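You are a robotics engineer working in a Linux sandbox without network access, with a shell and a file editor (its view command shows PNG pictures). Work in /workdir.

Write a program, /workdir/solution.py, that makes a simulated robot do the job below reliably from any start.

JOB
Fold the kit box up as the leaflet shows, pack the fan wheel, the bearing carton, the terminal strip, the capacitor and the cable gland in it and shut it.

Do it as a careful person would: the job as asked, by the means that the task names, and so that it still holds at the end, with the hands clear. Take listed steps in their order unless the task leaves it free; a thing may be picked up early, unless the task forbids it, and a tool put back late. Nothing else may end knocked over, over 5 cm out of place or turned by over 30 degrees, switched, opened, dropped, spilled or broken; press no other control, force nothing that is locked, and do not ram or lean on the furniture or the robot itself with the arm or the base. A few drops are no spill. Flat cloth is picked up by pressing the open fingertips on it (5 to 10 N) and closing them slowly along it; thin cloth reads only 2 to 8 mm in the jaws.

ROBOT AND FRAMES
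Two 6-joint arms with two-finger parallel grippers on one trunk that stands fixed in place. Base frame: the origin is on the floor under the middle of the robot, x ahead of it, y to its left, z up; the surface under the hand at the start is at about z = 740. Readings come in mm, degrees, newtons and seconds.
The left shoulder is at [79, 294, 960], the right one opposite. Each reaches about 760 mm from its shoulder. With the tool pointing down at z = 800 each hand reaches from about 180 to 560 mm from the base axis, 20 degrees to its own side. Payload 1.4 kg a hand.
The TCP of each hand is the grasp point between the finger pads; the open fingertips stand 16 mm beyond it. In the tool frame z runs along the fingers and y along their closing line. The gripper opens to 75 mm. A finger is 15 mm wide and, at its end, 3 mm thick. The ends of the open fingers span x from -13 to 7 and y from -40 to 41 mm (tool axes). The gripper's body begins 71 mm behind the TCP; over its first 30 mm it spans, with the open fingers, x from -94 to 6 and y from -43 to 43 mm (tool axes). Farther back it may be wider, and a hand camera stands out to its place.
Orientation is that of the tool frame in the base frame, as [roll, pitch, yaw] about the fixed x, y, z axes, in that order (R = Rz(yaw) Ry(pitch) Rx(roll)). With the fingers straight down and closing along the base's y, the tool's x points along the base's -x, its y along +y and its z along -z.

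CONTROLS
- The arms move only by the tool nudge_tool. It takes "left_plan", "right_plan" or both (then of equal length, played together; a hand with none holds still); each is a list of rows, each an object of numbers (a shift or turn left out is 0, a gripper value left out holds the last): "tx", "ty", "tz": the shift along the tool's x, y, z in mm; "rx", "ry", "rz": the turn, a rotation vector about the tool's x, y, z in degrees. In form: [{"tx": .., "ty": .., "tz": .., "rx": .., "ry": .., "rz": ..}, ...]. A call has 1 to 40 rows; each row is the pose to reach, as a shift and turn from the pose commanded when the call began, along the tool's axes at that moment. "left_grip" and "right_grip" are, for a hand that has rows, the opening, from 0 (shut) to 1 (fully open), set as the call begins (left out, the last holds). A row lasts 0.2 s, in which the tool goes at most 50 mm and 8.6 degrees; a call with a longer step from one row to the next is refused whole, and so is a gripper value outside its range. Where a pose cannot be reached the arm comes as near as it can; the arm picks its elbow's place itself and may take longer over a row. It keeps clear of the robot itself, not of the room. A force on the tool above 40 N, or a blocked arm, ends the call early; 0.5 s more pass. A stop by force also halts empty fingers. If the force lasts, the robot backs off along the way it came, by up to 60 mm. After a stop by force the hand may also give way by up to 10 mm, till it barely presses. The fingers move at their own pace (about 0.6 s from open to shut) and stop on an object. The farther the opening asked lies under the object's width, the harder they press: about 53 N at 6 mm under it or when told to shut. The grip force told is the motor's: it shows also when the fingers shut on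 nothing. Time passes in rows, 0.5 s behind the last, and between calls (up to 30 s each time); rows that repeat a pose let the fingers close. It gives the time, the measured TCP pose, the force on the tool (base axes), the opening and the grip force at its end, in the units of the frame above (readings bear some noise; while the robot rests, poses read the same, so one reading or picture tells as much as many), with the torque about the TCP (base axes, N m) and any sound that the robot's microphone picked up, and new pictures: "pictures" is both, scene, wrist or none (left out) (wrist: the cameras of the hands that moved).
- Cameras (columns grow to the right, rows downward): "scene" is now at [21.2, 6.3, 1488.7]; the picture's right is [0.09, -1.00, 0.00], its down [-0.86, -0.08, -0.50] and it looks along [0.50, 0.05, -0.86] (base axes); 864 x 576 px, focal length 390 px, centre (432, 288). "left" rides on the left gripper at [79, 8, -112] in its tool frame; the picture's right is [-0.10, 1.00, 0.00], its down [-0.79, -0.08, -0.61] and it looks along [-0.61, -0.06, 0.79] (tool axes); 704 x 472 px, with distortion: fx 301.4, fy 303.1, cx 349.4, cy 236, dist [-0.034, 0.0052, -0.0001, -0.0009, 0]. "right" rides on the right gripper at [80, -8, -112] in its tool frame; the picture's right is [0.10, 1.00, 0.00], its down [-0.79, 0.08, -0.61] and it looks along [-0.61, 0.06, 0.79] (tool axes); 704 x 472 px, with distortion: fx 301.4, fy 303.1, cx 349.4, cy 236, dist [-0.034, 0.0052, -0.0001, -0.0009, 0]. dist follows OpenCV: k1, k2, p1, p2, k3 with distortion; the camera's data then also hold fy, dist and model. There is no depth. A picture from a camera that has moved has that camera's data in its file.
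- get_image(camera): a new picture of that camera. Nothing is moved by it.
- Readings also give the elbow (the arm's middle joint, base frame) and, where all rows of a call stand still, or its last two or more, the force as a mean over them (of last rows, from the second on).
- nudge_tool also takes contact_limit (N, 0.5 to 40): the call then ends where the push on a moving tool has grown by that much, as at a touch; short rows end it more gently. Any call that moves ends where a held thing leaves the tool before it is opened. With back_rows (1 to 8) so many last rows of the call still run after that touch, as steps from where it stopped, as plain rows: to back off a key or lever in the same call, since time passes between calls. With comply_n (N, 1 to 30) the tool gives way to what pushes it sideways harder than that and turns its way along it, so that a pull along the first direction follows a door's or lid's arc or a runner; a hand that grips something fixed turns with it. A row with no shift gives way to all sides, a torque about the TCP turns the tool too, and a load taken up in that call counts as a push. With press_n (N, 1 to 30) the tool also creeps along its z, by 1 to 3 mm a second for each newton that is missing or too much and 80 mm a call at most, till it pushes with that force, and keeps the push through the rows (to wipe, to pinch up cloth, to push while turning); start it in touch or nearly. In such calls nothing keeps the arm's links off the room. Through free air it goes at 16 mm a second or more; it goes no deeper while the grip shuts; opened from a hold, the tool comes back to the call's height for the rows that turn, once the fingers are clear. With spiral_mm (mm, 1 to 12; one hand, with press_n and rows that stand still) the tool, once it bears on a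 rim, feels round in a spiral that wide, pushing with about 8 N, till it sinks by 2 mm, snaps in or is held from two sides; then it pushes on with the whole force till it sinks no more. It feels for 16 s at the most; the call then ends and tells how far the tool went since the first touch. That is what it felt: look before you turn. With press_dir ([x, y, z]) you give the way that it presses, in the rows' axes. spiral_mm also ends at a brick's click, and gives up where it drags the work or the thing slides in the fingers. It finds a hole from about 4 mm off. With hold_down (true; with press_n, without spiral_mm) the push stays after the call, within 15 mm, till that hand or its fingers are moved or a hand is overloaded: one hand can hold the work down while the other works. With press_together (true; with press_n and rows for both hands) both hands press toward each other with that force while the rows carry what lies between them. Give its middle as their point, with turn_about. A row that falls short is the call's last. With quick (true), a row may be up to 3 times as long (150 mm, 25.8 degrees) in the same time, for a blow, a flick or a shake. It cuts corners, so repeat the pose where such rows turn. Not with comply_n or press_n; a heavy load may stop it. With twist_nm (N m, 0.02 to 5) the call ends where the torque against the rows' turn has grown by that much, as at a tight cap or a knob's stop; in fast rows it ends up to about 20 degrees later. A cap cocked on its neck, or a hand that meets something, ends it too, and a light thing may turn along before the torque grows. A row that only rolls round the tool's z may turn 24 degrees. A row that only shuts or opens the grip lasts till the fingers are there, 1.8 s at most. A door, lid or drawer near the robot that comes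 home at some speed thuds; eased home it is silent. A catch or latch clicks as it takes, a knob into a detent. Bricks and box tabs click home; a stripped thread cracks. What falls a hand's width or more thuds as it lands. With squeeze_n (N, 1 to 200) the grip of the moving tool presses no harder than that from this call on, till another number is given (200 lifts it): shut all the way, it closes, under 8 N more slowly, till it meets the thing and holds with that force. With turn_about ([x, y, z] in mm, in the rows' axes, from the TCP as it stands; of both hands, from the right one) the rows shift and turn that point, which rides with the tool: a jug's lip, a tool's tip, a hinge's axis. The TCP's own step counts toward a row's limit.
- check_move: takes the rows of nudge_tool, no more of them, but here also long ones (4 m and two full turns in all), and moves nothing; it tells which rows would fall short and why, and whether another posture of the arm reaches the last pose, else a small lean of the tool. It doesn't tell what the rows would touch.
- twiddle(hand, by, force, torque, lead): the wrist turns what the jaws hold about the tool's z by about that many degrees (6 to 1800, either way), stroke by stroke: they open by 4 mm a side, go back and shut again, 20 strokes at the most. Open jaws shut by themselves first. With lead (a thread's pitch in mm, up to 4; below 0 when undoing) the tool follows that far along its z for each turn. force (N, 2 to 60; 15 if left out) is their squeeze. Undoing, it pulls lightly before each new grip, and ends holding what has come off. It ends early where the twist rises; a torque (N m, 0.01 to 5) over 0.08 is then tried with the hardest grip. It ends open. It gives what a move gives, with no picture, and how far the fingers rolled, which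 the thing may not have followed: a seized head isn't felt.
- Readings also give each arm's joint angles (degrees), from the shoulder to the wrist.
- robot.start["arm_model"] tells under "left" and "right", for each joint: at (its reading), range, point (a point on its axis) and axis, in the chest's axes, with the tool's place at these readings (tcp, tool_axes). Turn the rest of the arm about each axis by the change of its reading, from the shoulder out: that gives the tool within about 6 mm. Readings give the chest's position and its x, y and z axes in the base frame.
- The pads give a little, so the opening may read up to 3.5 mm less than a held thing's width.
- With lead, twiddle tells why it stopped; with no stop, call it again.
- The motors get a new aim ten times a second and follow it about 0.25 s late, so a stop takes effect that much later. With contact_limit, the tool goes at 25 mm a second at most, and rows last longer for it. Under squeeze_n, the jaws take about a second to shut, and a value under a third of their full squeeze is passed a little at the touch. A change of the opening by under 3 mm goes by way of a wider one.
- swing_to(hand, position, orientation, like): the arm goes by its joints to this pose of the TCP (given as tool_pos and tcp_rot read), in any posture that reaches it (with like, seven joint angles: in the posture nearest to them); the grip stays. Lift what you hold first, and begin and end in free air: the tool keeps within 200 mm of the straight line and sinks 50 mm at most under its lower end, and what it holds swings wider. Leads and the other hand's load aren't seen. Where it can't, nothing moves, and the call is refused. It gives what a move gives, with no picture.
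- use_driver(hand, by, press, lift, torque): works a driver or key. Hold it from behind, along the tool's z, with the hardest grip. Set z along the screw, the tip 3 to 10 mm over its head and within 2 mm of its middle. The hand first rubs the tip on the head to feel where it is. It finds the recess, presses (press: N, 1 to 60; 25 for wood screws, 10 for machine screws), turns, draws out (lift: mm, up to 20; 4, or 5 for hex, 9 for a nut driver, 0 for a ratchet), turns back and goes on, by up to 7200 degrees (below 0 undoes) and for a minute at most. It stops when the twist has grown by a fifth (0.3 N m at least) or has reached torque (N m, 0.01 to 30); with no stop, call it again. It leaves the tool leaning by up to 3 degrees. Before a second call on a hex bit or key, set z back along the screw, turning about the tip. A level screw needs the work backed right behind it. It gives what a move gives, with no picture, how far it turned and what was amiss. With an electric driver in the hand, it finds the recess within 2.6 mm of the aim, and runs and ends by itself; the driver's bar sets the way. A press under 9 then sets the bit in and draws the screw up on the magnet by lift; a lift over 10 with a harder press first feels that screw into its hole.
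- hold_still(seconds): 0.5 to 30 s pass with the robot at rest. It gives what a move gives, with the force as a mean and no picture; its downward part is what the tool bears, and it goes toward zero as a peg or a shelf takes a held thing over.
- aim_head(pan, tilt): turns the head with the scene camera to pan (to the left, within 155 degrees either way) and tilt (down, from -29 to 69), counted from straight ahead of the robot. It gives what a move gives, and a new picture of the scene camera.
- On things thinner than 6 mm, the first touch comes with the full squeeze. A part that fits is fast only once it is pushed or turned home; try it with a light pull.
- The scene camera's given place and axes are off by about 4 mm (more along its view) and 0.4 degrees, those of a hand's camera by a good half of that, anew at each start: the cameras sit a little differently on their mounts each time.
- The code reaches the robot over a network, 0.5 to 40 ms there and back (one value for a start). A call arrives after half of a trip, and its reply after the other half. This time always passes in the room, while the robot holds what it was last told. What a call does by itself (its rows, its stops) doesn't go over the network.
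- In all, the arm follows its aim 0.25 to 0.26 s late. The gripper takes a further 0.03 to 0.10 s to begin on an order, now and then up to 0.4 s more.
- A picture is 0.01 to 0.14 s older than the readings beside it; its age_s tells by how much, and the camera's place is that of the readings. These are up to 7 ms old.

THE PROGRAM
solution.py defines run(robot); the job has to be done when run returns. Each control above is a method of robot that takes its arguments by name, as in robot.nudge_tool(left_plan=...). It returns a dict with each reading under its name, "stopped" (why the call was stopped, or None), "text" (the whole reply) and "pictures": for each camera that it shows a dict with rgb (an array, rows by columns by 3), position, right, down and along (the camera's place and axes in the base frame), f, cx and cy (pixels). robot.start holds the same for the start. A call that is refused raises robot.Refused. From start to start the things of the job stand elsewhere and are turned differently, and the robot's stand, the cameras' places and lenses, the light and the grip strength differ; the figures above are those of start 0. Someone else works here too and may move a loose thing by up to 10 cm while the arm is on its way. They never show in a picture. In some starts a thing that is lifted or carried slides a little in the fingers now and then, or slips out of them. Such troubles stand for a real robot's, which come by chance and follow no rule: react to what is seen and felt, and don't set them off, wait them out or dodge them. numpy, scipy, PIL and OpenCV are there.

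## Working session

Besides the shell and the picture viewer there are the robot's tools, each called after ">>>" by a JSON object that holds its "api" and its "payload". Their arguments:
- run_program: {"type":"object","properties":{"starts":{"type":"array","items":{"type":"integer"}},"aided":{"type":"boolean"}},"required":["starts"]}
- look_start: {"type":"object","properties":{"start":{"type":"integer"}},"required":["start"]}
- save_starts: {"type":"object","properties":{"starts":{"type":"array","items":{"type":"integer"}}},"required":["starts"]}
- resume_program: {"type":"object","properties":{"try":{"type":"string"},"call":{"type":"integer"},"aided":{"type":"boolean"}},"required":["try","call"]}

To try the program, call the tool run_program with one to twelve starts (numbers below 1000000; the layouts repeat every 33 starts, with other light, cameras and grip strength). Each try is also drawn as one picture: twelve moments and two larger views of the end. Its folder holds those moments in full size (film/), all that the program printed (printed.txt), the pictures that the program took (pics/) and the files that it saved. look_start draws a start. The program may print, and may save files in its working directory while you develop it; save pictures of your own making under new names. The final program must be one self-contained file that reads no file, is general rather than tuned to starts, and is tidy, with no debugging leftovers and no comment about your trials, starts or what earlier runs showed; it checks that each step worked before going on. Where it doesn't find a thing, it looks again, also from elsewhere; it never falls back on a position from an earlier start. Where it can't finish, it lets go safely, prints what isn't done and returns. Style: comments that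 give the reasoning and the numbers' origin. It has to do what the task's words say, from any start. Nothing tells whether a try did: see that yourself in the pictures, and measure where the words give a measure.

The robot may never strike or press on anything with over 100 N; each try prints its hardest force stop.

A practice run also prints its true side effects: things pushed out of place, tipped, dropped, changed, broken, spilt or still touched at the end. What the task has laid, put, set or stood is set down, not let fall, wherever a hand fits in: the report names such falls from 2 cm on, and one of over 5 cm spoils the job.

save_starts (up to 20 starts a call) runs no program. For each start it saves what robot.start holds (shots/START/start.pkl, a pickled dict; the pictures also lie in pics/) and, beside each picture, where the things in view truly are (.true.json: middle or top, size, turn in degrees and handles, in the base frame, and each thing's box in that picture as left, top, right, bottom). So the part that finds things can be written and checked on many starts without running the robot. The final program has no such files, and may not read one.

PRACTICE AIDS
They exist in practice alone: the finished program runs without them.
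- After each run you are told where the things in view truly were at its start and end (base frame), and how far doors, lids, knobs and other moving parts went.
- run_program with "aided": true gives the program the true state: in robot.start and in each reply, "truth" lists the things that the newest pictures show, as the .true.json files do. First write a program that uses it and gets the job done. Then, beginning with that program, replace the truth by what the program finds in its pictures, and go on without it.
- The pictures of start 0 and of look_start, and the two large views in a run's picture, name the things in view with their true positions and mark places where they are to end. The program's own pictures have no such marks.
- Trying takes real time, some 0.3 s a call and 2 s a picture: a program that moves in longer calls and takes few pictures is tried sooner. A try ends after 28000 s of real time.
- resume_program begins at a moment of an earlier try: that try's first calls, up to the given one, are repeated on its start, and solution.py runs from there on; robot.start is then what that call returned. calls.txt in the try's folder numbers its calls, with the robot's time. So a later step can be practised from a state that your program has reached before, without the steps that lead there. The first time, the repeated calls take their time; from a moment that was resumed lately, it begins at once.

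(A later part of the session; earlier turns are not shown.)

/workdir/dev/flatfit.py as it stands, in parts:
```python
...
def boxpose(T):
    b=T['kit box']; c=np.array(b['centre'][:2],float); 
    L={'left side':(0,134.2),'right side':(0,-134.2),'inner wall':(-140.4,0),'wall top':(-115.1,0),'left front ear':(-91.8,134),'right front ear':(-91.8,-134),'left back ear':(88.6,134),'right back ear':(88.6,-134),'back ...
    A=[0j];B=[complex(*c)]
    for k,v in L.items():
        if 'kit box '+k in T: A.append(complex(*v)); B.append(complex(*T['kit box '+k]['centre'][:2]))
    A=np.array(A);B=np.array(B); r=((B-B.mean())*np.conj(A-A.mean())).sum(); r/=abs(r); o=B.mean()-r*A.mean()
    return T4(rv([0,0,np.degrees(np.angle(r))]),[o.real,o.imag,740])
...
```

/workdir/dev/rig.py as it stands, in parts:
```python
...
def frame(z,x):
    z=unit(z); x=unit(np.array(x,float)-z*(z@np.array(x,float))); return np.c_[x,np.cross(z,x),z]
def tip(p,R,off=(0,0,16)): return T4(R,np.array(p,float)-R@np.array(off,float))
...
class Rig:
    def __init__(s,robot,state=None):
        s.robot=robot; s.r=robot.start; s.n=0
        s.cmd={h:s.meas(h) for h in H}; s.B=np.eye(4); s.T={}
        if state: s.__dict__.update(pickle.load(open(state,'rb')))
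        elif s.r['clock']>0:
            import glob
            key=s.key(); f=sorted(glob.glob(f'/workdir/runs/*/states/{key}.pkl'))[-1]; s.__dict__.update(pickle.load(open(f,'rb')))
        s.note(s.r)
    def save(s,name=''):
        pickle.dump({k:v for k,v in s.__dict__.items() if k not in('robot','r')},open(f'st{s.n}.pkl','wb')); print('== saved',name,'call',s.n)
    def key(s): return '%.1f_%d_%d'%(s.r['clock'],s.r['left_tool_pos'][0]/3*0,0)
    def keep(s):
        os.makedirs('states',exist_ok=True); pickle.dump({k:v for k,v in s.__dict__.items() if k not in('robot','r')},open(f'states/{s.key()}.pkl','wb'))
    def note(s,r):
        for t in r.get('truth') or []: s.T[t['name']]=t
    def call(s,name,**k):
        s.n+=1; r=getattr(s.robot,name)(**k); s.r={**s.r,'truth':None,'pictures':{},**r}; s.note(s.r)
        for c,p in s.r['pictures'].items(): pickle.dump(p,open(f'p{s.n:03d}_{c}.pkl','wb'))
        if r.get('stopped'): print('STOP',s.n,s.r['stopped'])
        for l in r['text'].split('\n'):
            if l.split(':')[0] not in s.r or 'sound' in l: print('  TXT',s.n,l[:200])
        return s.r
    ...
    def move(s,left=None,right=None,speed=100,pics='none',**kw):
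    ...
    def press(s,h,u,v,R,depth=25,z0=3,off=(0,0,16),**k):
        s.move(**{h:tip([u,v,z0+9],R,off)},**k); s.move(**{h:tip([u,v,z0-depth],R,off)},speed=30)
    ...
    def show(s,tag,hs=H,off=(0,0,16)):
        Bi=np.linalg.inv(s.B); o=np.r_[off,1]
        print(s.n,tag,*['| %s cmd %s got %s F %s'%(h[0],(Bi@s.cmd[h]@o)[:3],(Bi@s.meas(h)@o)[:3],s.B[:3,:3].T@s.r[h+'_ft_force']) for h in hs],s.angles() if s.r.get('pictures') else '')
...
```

>>> {"api": "resume_program", "payload": {"try": "018_start3", "call": 53, "aided": true}}

```text
start 3: the program ran to its end; ended at 151 s after 23 calls; force stops 0; side effects: none; picture: runs/020_start3/film.png
truly, at the start (base frame, mm): kit box middle [462.0, 6.0, 741.0], turned -89.0 degrees; fan wheel middle [411.0, -340.0, 749.0], turned -49.0 degrees; kit box inside top [463.0, 6.0, 743.0], turned -89.0 degrees; bearing carton middle [491.0, 304.0, 748.0], turned -169.0 degrees; terminal strip middle [527.0, 231.0, 751.0], turned -17.0 degrees; capacitor middle [379.0, 235.0, 749.0], turned 110.0 degrees; cable gland middle [660.0, -314.0, 751.0], turned -69.0 degrees; kit box right front ear middle [372.0, -129.0, 741.0], turned to -0.0 degrees (shut 90.0, open 0.0); kit box inner wall middle [321.0, 4.0, 741.0], turned to -0.0 degrees (shut 90.0, open 0.0); kit box wall top middle [347.0, 4.0, 741.0], turned to -0.0 degrees (shut 90.0, open 0.0); kit box front wall middle [372.0, 5.0, 741.0], turned to -0.0 degrees (shut 90.0, open 0.0); kit box right side middle [464.0, -128.0, 741.0], turned to 0.0 degrees (shut 90.0, open 0.0); kit box right back ear middle [553.0, -126.0, 741.0], turned to 0.0 degrees (shut 90.0, open 0.0); kit box left front ear middle [368.0, 139.0, 741.0], turned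 to -0.0 degrees (shut 90.0, open 0.0); kit box back wall middle [551.0, 8.0, 741.0], turned to -0.0 degrees (shut 90.0, open 0.0); kit box left side middle [459.0, 140.0, 741.0], turned to 0.0 degrees (shut 90.0, open 0.0)
truly, at the end (base frame, mm): kit box middle [471.0, 14.0, 742.0], turned -90.0 degrees; fan wheel middle [411.0, -340.0, 749.0], turned -49.0 degrees; kit box inside top [472.0, 14.0, 743.0], turned -90.0 degrees; bearing carton middle [491.0, 304.0, 748.0], turned -169.0 degrees; terminal strip middle [527.0, 231.0, 751.0], turned -17.0 degrees; capacitor middle [379.0, 235.0, 749.0], turned 110.0 degrees; cable gland middle [660.0, -314.0, 751.0], turned -69.0 degrees; kit box right side middle [471.0, -110.0, 760.0], turned to 55.7 degrees (shut 90.0, open 0.0); kit box right front ear middle [379.0, -110.0, 760.0], turned to 0.0 degrees (shut 90.0, open 0.0); kit box right back ear middle [560.0, -109.0, 760.0], turned to 0.0 degrees (shut 90.0, open 0.0); kit box left side middle [470.0, 149.0, 742.0], turned to 0.3 degrees (shut 90.0, open 0.0); kit box front wall middle [381.0, 14.0, 742.0], turned to 0.4 degrees (shut 90.0, open 0.0); kit box left front ear middle [378.0, 148.0, 742.0], turned to 0.4 degrees (shut 90.0, open 0.0); kit box back wall middle [560.0, 15.0, 742.0], turned to -0.1 degrees (shut 90.0, open 0.0); kit box left back ear middle [559.0, 149.0, 742.0], turned to 0.2 degrees (shut 90.0, open 0.0); kit box wall top middle [355.0, 14.0, 742.0], turned to -0.0 degrees (shut 90.0, open 0.0)
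truly, parts that move: kit box right front ear turns from 90 (shut) to 0 (open) degrees: -0 at the start, -0 to -0 on the way, 0 at the end; kit box inner wall turns from 90 (shut) to 0 (open) degrees: -0 at the start, -0 to -0 on the way, -0 at the end; kit box wall top turns from 90 (shut) to 0 (open) degrees: -0 at the start, -0 to -0 on the way, -0 at the end; kit box front wall turns from 90 (shut) to 0 (open) degrees: -0 at the start, -0 to 0.4 on the way, 0.4 at the end; kit box right side turns from 90 (shut) to 0 (open) degrees: 0 at the start, 0 to 107.8 on the way, 55.7 at the end; kit box right back ear turns from 90 (shut) to 0 (open) degrees: 0 at the start, 0 to 0 on the way, 0 at the end; kit box left front ear turns from 90 (shut) to 0 (open) degrees: -0 at the start, -0 to 0.4 on the way, 0.4 at the end; kit box back wall turns from 90 (shut) to 0 (open) degrees: -0 at the start, -0.5 to 0.2 on the way, -0.1 at the end
54 clear | r cmd [  -0. -190.    4.] got [   0.4 -191.5    4.5] F [-0.9  0.4  0.8] box(463,6,741)y1 t0 rs=35
57 under tool 45 w 40.1 tq -0.01 | r cmd [  -0.  -125.9   18.1] got [  -0.8 -127.4   15.9] F [-0.3 -0.6  0. ] box(463,6,741)y1 t0 rs=35
58 pinch tool 45 w 2.0 tq 0.05 | r cmd [   0.  -122.6   16.6] got [  -1.  -125.5   16.5] F [-0.7 -2.3  0.8] box(463,6,741)y1 t0 rs=44
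60 bent tool 89 w 2.0 tq 0.12 | r cmd [   0.  -108.5   22.5] got [   0.4 -106.9   26.1] F [-1.8 -1.   0.1] box(466,10,742)y1 t0 rs=87
61 back tool 55 w 2.0 tq 0.04 | r cmd [   0.  -120.    18.9] got [   0.9 -119.7   21.1] F [-1.  -0.6  0.8] 
62 free tool 55 w 53.2 tq -0.01 | r cmd [   0.  -120.    18.9] got [   0.3 -120.1   20.6] F [-1.3 -0.1  0.2] box(465,10,742)y1 t0 rs=42
64 bent tool 88 w 2.3 tq 0.12 | r cmd [   0.  -108.5   22.5] got [   0.7 -103.5   29.9] F [-3.3 -1.2  1.8] box(467,13,742)y1 t0 rs=87
66 back tool 55 w 2.3 tq 0.02 | r cmd [   0.  -120.    18.9] got [   1.4 -118.9   23.7] F [-0.1 -0.1  0.6] 
67 free tool 55 w 52.1 tq 0.00 | r cmd [   0.  -120.    18.9] got [   0.6 -119.1   21.1] F [-0.9  0.4 -0.5] box(466,14,742)y1 t0 rs=50
69 bent tool 109 w 2.1 tq 0.11 | r cmd [   0.  -101.7   21.3] got [  0.5 -97.9  28.8] F [0.  0.8 1.7] box(469,11,741)y1 t0 rs=107
70 back tool 74 w 2.1 tq 0.06 | r cmd [   0.  -113.7   21.8] got [   2.9 -112.9   26.9] F [-0.3 -0.1  1.8] 
71 free tool 75 w 52.0 tq 0.02 | r cmd [   0.  -113.7   21.8] got [   0.6 -113.4   24.1] F [-0.6 -0.1 -0.4] box(469,11,741)y1 t0 rs=55
76 later | l cmd [  0. 260. 120.] got [  0.3 261.1 117. ] F [-0.1  0.2 -0.2] | r cmd [   0.  -131.8   89.4] got [  -1.3 -130.5   87.2] F [-0.2  0.6 -0.7] box(471,14,742)y0 t0 rs=55
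```

```bash
cd /workdir && cat > solution.py <<'E'
import sys; sys.path.insert(0,'/workdir/dev')
from rig import *
def run(robot):
    g=Rig(robot); g.B=boxpose(g.T)
    RL=frame([0,-.35,-1],[0,1,0]); g.move(left=tip([0,70,60],RL)); g.press('left',0,70,RL,30)
    RR=frame([0,.25,-1],[-1,0,0]); o=(0,0,16)
    g.move(right=tip([0,-170,60],RR),right_grip=0); g.move(right=tip([0,-150,15],RR))
    def go(v,z,**k): g.move(right=tip([0,v,z],RR),speed=60,**k)
    go(-115,30); 
    for v,z in ((-90,33),(-70,28),(-62,15),(-65,0),(-70,-15)):
        go(v,z,pics='scene'); g.show('push',['right'])
    for wait in (0,10,30,60):
        while wait>0: g.call('hold_still',seconds=min(30,wait)); wait-=30
        g.move(right=[tip([0,-80,25],RR),tip([0,-105,40],RR),tip([0,-150,35],RR),tip([0,-150,15],RR)],pics='scene'); g.show('free',['right'])
        g.move(right=[tip([0,v,z],RR) for v,z in ((-115,30),(-90,33),(-70,28),(-62,15),(-65,0),(-70,-15))],speed=60,pics='scene'); g.show('push',['right'])
E
```

```text
(no output)
```

>>> {"api": "resume_program", "payload": {"try": "020_start3", "call": 74, "aided": true}}

```text
start 3: the program crashed; ended at 120 s after 0 calls; force stops 0; side effects: none; picture: runs/021_start3/film.png
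truly, at the start (base frame, mm): kit box middle [462.0, 6.0, 741.0], turned -89.0 degrees; fan wheel middle [411.0, -340.0, 749.0], turned -49.0 degrees; kit box inside top [463.0, 6.0, 743.0], turned -89.0 degrees; bearing carton middle [491.0, 304.0, 748.0], turned -169.0 degrees; terminal strip middle [527.0, 231.0, 751.0], turned -17.0 degrees; capacitor middle [379.0, 235.0, 749.0], turned 110.0 degrees; cable gland middle [660.0, -314.0, 751.0], turned -69.0 degrees; kit box right front ear middle [372.0, -129.0, 741.0], turned to -0.0 degrees (shut 90.0, open 0.0); kit box inner wall middle [321.0, 4.0, 741.0], turned to -0.0 degrees (shut 90.0, open 0.0); kit box wall top middle [347.0, 4.0, 741.0], turned to -0.0 degrees (shut 90.0, open 0.0); kit box front wall middle [372.0, 5.0, 741.0], turned to -0.0 degrees (shut 90.0, open 0.0); kit box right side middle [464.0, -128.0, 741.0], turned to 0.0 degrees (shut 90.0, open 0.0); kit box right back ear middle [553.0, -126.0, 741.0], turned to 0.0 degrees (shut 90.0, open 0.0); kit box left front ear middle [368.0, 139.0, 741.0], turned to -0.0 degrees (shut 90.0, open 0.0); kit box back wall middle [551.0, 8.0, 741.0], turned to -0.0 degrees (shut 90.0, open 0.0); kit box left side middle [459.0, 140.0, 741.0], turned to 0.0 degrees (shut 90.0, open 0.0)
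truly, at the end (base frame, mm): kit box middle [473.0, 17.0, 742.0], turned -89.0 degrees; fan wheel middle [411.0, -340.0, 749.0], turned -49.0 degrees; kit box inside top [474.0, 17.0, 743.0], turned -89.0 degrees; bearing carton middle [491.0, 304.0, 748.0], turned -169.0 degrees; terminal strip middle [527.0, 231.0, 751.0], turned -17.0 degrees; capacitor middle [379.0, 235.0, 749.0], turned 110.0 degrees; cable gland middle [660.0, -314.0, 751.0], turned -69.0 degrees; kit box right side middle [474.0, -108.0, 760.0], turned to 55.7 degrees (shut 90.0, open 0.0); kit box right front ear middle [382.0, -108.0, 760.0], turned to 0.0 degrees (shut 90.0, open 0.0); kit box right back ear middle [562.0, -107.0, 760.0], turned to 0.0 degrees (shut 90.0, open 0.0); kit box left side middle [471.0, 151.0, 742.0], turned to 0.3 degrees (shut 90.0, open 0.0); kit box front wall middle [383.0, 16.0, 742.0], turned to 0.5 degrees (shut 90.0, open 0.0); kit box left front ear middle [379.0, 150.0, 742.0], turned to 0.5 degrees (shut 90.0, open 0.0); kit box wall top middle [357.0, 15.0, 742.0], turned to -0.0 degrees (shut 90.0, open 0.0); kit box left back ear middle [560.0, 151.0, 742.0], turned to 0.2 degrees (shut 90.0, open 0.0); kit box back wall middle [562.0, 18.0, 742.0], turned to -0.1 degrees (shut 90.0, open 0.0)
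truly, parts that move: kit box right front ear turns from 90 (shut) to 0 (open) degrees: -0 at the start, -0 to -0 on the way, 0 at the end; kit box inner wall turns from 90 (shut) to 0 (open) degrees: -0 at the start, -0 to -0 on the way, -0 at the end; kit box wall top turns from 90 (shut) to 0 (open) degrees: -0 at the start, -0 to -0 on the way, -0 at the end; kit box front wall turns from 90 (shut) to 0 (open) degrees: -0 at the start, -0 to 0.5 on the way, 0.5 at the end; kit box right side turns from 90 (shut) to 0 (open) degrees: 0 at the start, 0 to 107.5 on the way, 55.7 at the end; kit box right back ear turns from 90 (shut) to 0 (open) degrees: 0 at the start, 0 to 0 on the way, 0 at the end; kit box left front ear turns from 90 (shut) to 0 (open) degrees: -0 at the start, -0 to 0.5 on the way, 0.5 at the end; kit box back wall turns from 90 (shut) to 0 (open) degrees: -0 at the start, -0.7 to 0.2 on the way, -0.1 at the end
Traceback (most recent call last):
  File "solution.py", line 4, in run
    g=Rig(robot); g.B=boxpose(g.T)
  File "/workdir/dev/rig.py", line 22, in __init__
    key=s.key(); f=sorted(glob.glob(f'/workdir/runs/*/states/{key}.pkl'))[-1]; s.__dict__.update(pickle.load(open(f,'rb')))
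                   ~~~~~~~~~~~~~~~~~~~~~~~~~~~~~~~~~~~~~~~~~~~~~~~~~~~~~~^^^^
IndexError: list index out of range
```

```bash
cd /workdir && python3 - <<'E'
s=open('dev/rig.py').read()
a=s.index("        if state: s.__dict__"); b=s.index("        s.note(s.r)\n")
s=s[:a]+"""        if state:
            import glob
            s.__dict__.update(pickle.load(open(glob.glob('/workdir/runs/%s*/states/%d.pkl'%state)[0],'rb')))
"""+s[b:]
s=s.replace("states/{s.key()}.pkl","states/{s.n}.pkl")
open('dev/rig.py','w').write(s)
import glob,pickle,shutil
for f in glob.glob('runs/020*/states/*_*.pkl'): shutil.copy(f,f.rsplit('/',1)[0]+'/%d.pkl'%pickle.load(open(f,'rb'))['n'])
E
sed -i "s/g=Rig(robot); g.B=boxpose(g.T)/g=Rig(robot,('020',74)); b=g.T['kit box']; g.B=T4(rv([0,0,b['yaw']+90]),b['centre'][:2]+[740])/" solution.py; ls runs/020*/states | grep -v _ | tr '\n' ' '
```

```text
54.pkl 55.pkl 56.pkl 57.pkl 58.pkl 59.pkl 60.pkl 61.pkl 62.pkl 63.pkl 64.pkl 66.pkl 67.pkl 68.pkl 69.pkl 70.pkl 71.pkl 72.pkl 73.pkl 74.pkl 
```

>>> {"api": "resume_program", "payload": {"try": "020_start3", "call": 74, "aided": true}}

```text
start 3: the program ran to its end; ended at 260 s after 23 calls; force stops 0; side effects: kit box is still touched; kit box right side is still touched; picture: runs/022_start3/film.png
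truly, at the start (base frame, mm): kit box middle [462.0, 6.0, 741.0], turned -89.0 degrees; fan wheel middle [411.0, -340.0, 749.0], turned -49.0 degrees; kit box inside top [463.0, 6.0, 743.0], turned -89.0 degrees; bearing carton middle [491.0, 304.0, 748.0], turned -169.0 degrees; terminal strip middle [527.0, 231.0, 751.0], turned -17.0 degrees; capacitor middle [379.0, 235.0, 749.0], turned 110.0 degrees; cable gland middle [660.0, -314.0, 751.0], turned -69.0 degrees; kit box right front ear middle [372.0, -129.0, 741.0], turned to -0.0 degrees (shut 90.0, open 0.0); kit box inner wall middle [321.0, 4.0, 741.0], turned to -0.0 degrees (shut 90.0, open 0.0); kit box wall top middle [347.0, 4.0, 741.0], turned to -0.0 degrees (shut 90.0, open 0.0); kit box front wall middle [372.0, 5.0, 741.0], turned to -0.0 degrees (shut 90.0, open 0.0); kit box right side middle [464.0, -128.0, 741.0], turned to 0.0 degrees (shut 90.0, open 0.0); kit box right back ear middle [553.0, -126.0, 741.0], turned to 0.0 degrees (shut 90.0, open 0.0); kit box left front ear middle [368.0, 139.0, 741.0], turned to -0.0 degrees (shut 90.0, open 0.0); kit box back wall middle [551.0, 8.0, 741.0], turned to -0.0 degrees (shut 90.0, open 0.0); kit box left side middle [459.0, 140.0, 741.0], turned to 0.0 degrees (shut 90.0, open 0.0)
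truly, at the end (base frame, mm): kit box middle [474.0, 17.0, 741.0], turned -89.0 degrees; fan wheel middle [411.0, -340.0, 749.0], turned -49.0 degrees; kit box inside top [476.0, 17.0, 743.0], turned -89.0 degrees; bearing carton middle [491.0, 304.0, 748.0], turned -169.0 degrees; terminal strip middle [527.0, 231.0, 751.0], turned -17.0 degrees; capacitor middle [379.0, 235.0, 749.0], turned 110.0 degrees; cable gland middle [660.0, -314.0, 751.0], turned -69.0 degrees; kit box right side middle [475.0, -74.0, 750.0], turned to 158.7 degrees (shut 90.0, open 0.0); kit box left side middle [472.0, 151.0, 742.0], turned to 0.3 degrees (shut 90.0, open 0.0); kit box right back ear middle [546.0, -82.0, 772.0], turned to -71.7 degrees (shut 90.0, open 0.0); kit box right front ear middle [403.0, -85.0, 775.0], turned to -71.8 degrees (shut 90.0, open 0.0); kit box left back ear middle [561.0, 152.0, 742.0], turned to 0.2 degrees (shut 90.0, open 0.0); kit box left front ear middle [380.0, 150.0, 742.0], turned to 0.4 degrees (shut 90.0, open 0.0); kit box back wall middle [563.0, 18.0, 741.0], turned to 0.0 degrees (shut 90.0, open 0.0); kit box front wall middle [385.0, 16.0, 742.0], turned to 0.2 degrees (shut 90.0, open 0.0); kit box wall top middle [359.0, 15.0, 742.0], turned to -0.0 degrees (shut 90.0, open 0.0)
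truly, parts that move: kit box right front ear turns from 90 (shut) to 0 (open) degrees: -0 at the start, -73.8 to -0 on the way, -71.8 at the end; kit box inner wall turns from 90 (shut) to 0 (open) degrees: -0 at the start, -0 to -0 on the way, -0 at the end; kit box wall top turns from 90 (shut) to 0 (open) degrees: -0 at the start, -0 to -0 on the way, -0 at the end; kit box front wall turns from 90 (shut) to 0 (open) degrees: -0 at the start, -0 to 0.5 on the way, 0.2 at the end; kit box right side turns from 90 (shut) to 0 (open) degrees: 0 at the start, 0 to 159.2 on the way, 158.7 at the end; kit box right back ear turns from 90 (shut) to 0 (open) degrees: 0 at the start, -73.8 to 0 on the way, -71.7 at the end; kit box left front ear turns from 90 (shut) to 0 (open) degrees: -0 at the start, -0 to 0.5 on the way, 0.4 at the end; kit box back wall turns from 90 (shut) to 0 (open) degrees: -0 at the start, -0.1 to 0.1 on the way, 0 at the end
81 push | r cmd [ -0. -90.  33.] got [   0.6 -106.1   32.8] F [-1.6 -2.   0.5] box(473,17,741)y1 t0 rs=98
82 push | r cmd [ -0. -70.  28.] got [  0.5 -90.4  30.2] F [-1.9 -4.   0.5] box(473,17,741)y1 t0 rs=125
83 push | r cmd [ -0. -62.  15.] got [  0.7 -84.4  26. ] F [-2.1 -4.8  3.9] box(473,17,741)y1 t0 rbe=-2 rfe=-2 rs=136
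84 push | r cmd [ -0. -65.  -0.] got [  0.9 -83.3  24.1] F [-2.4 -4.4  6.8] box(473,17,741)y1 t0 rbe=-7 rfe=-7 rs=138
85 push | r cmd [ -0. -70. -15.] got [  0.6 -81.9  21.2] F [-0.7 -4.3 11.2] box(473,17,741)y1 t0 rbe=-17 rfe=-18 rs=143
86 free | r cmd [  -0. -150.   15.] got [   2.1 -150.9   20.2] F [-1.8 -0.1  0.8] box(473,17,741)y1 t0 rbe=-5 rfe=-5 rs=77
87 push | r cmd [ -0. -70. -15.] got [  0.8 -80.3  21.6] F [-1.2 -4.  11.5] box(473,17,741)y1 t0 rbe=-21 rfe=-21 rs=144
89 free | r cmd [  -0. -150.   15.] got [   2.7 -150.3   19. ] F [ 0.3 -0.  -0.2] box(473,17,741)y1 t0 rbe=-13 rfe=-13 rs=87
90 push | r cmd [ -0. -70. -15.] got [  1.4 -78.3  21.3] F [-1.2 -3.9  9.5] box(473,17,741)y1 t0 rbe=-27 rfe=-27 rs=146
92 free | r cmd [  -0. -150.   15.] got [   2.4 -149.9   20.7] F [0.1 0.5 0.4] box(473,17,741)y1 t0 rbe=-30 rfe=-30 rs=91
93 push | r cmd [ -0. -70. -15.] got [  0.6 -75.1  18. ] F [-0.7 -1.8  8. ] box(473,17,741)y1 t0 rbe=-55 rfe=-55 rs=153
96 free | r cmd [  -0. -150.   15.] got [   2.4 -149.    19.3] F [-1.  -0.2  0.7] box(474,17,741)y1 t0 rbe=-42 rfe=-42 rs=95
97 push | r cmd [ -0. -70. -15.] got [  1.4 -72.9  15.9] F [-0.7 -1.8  7.9] box(474,17,741)y1 t0 rbe=-71 rfe=-71 rs=158
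```

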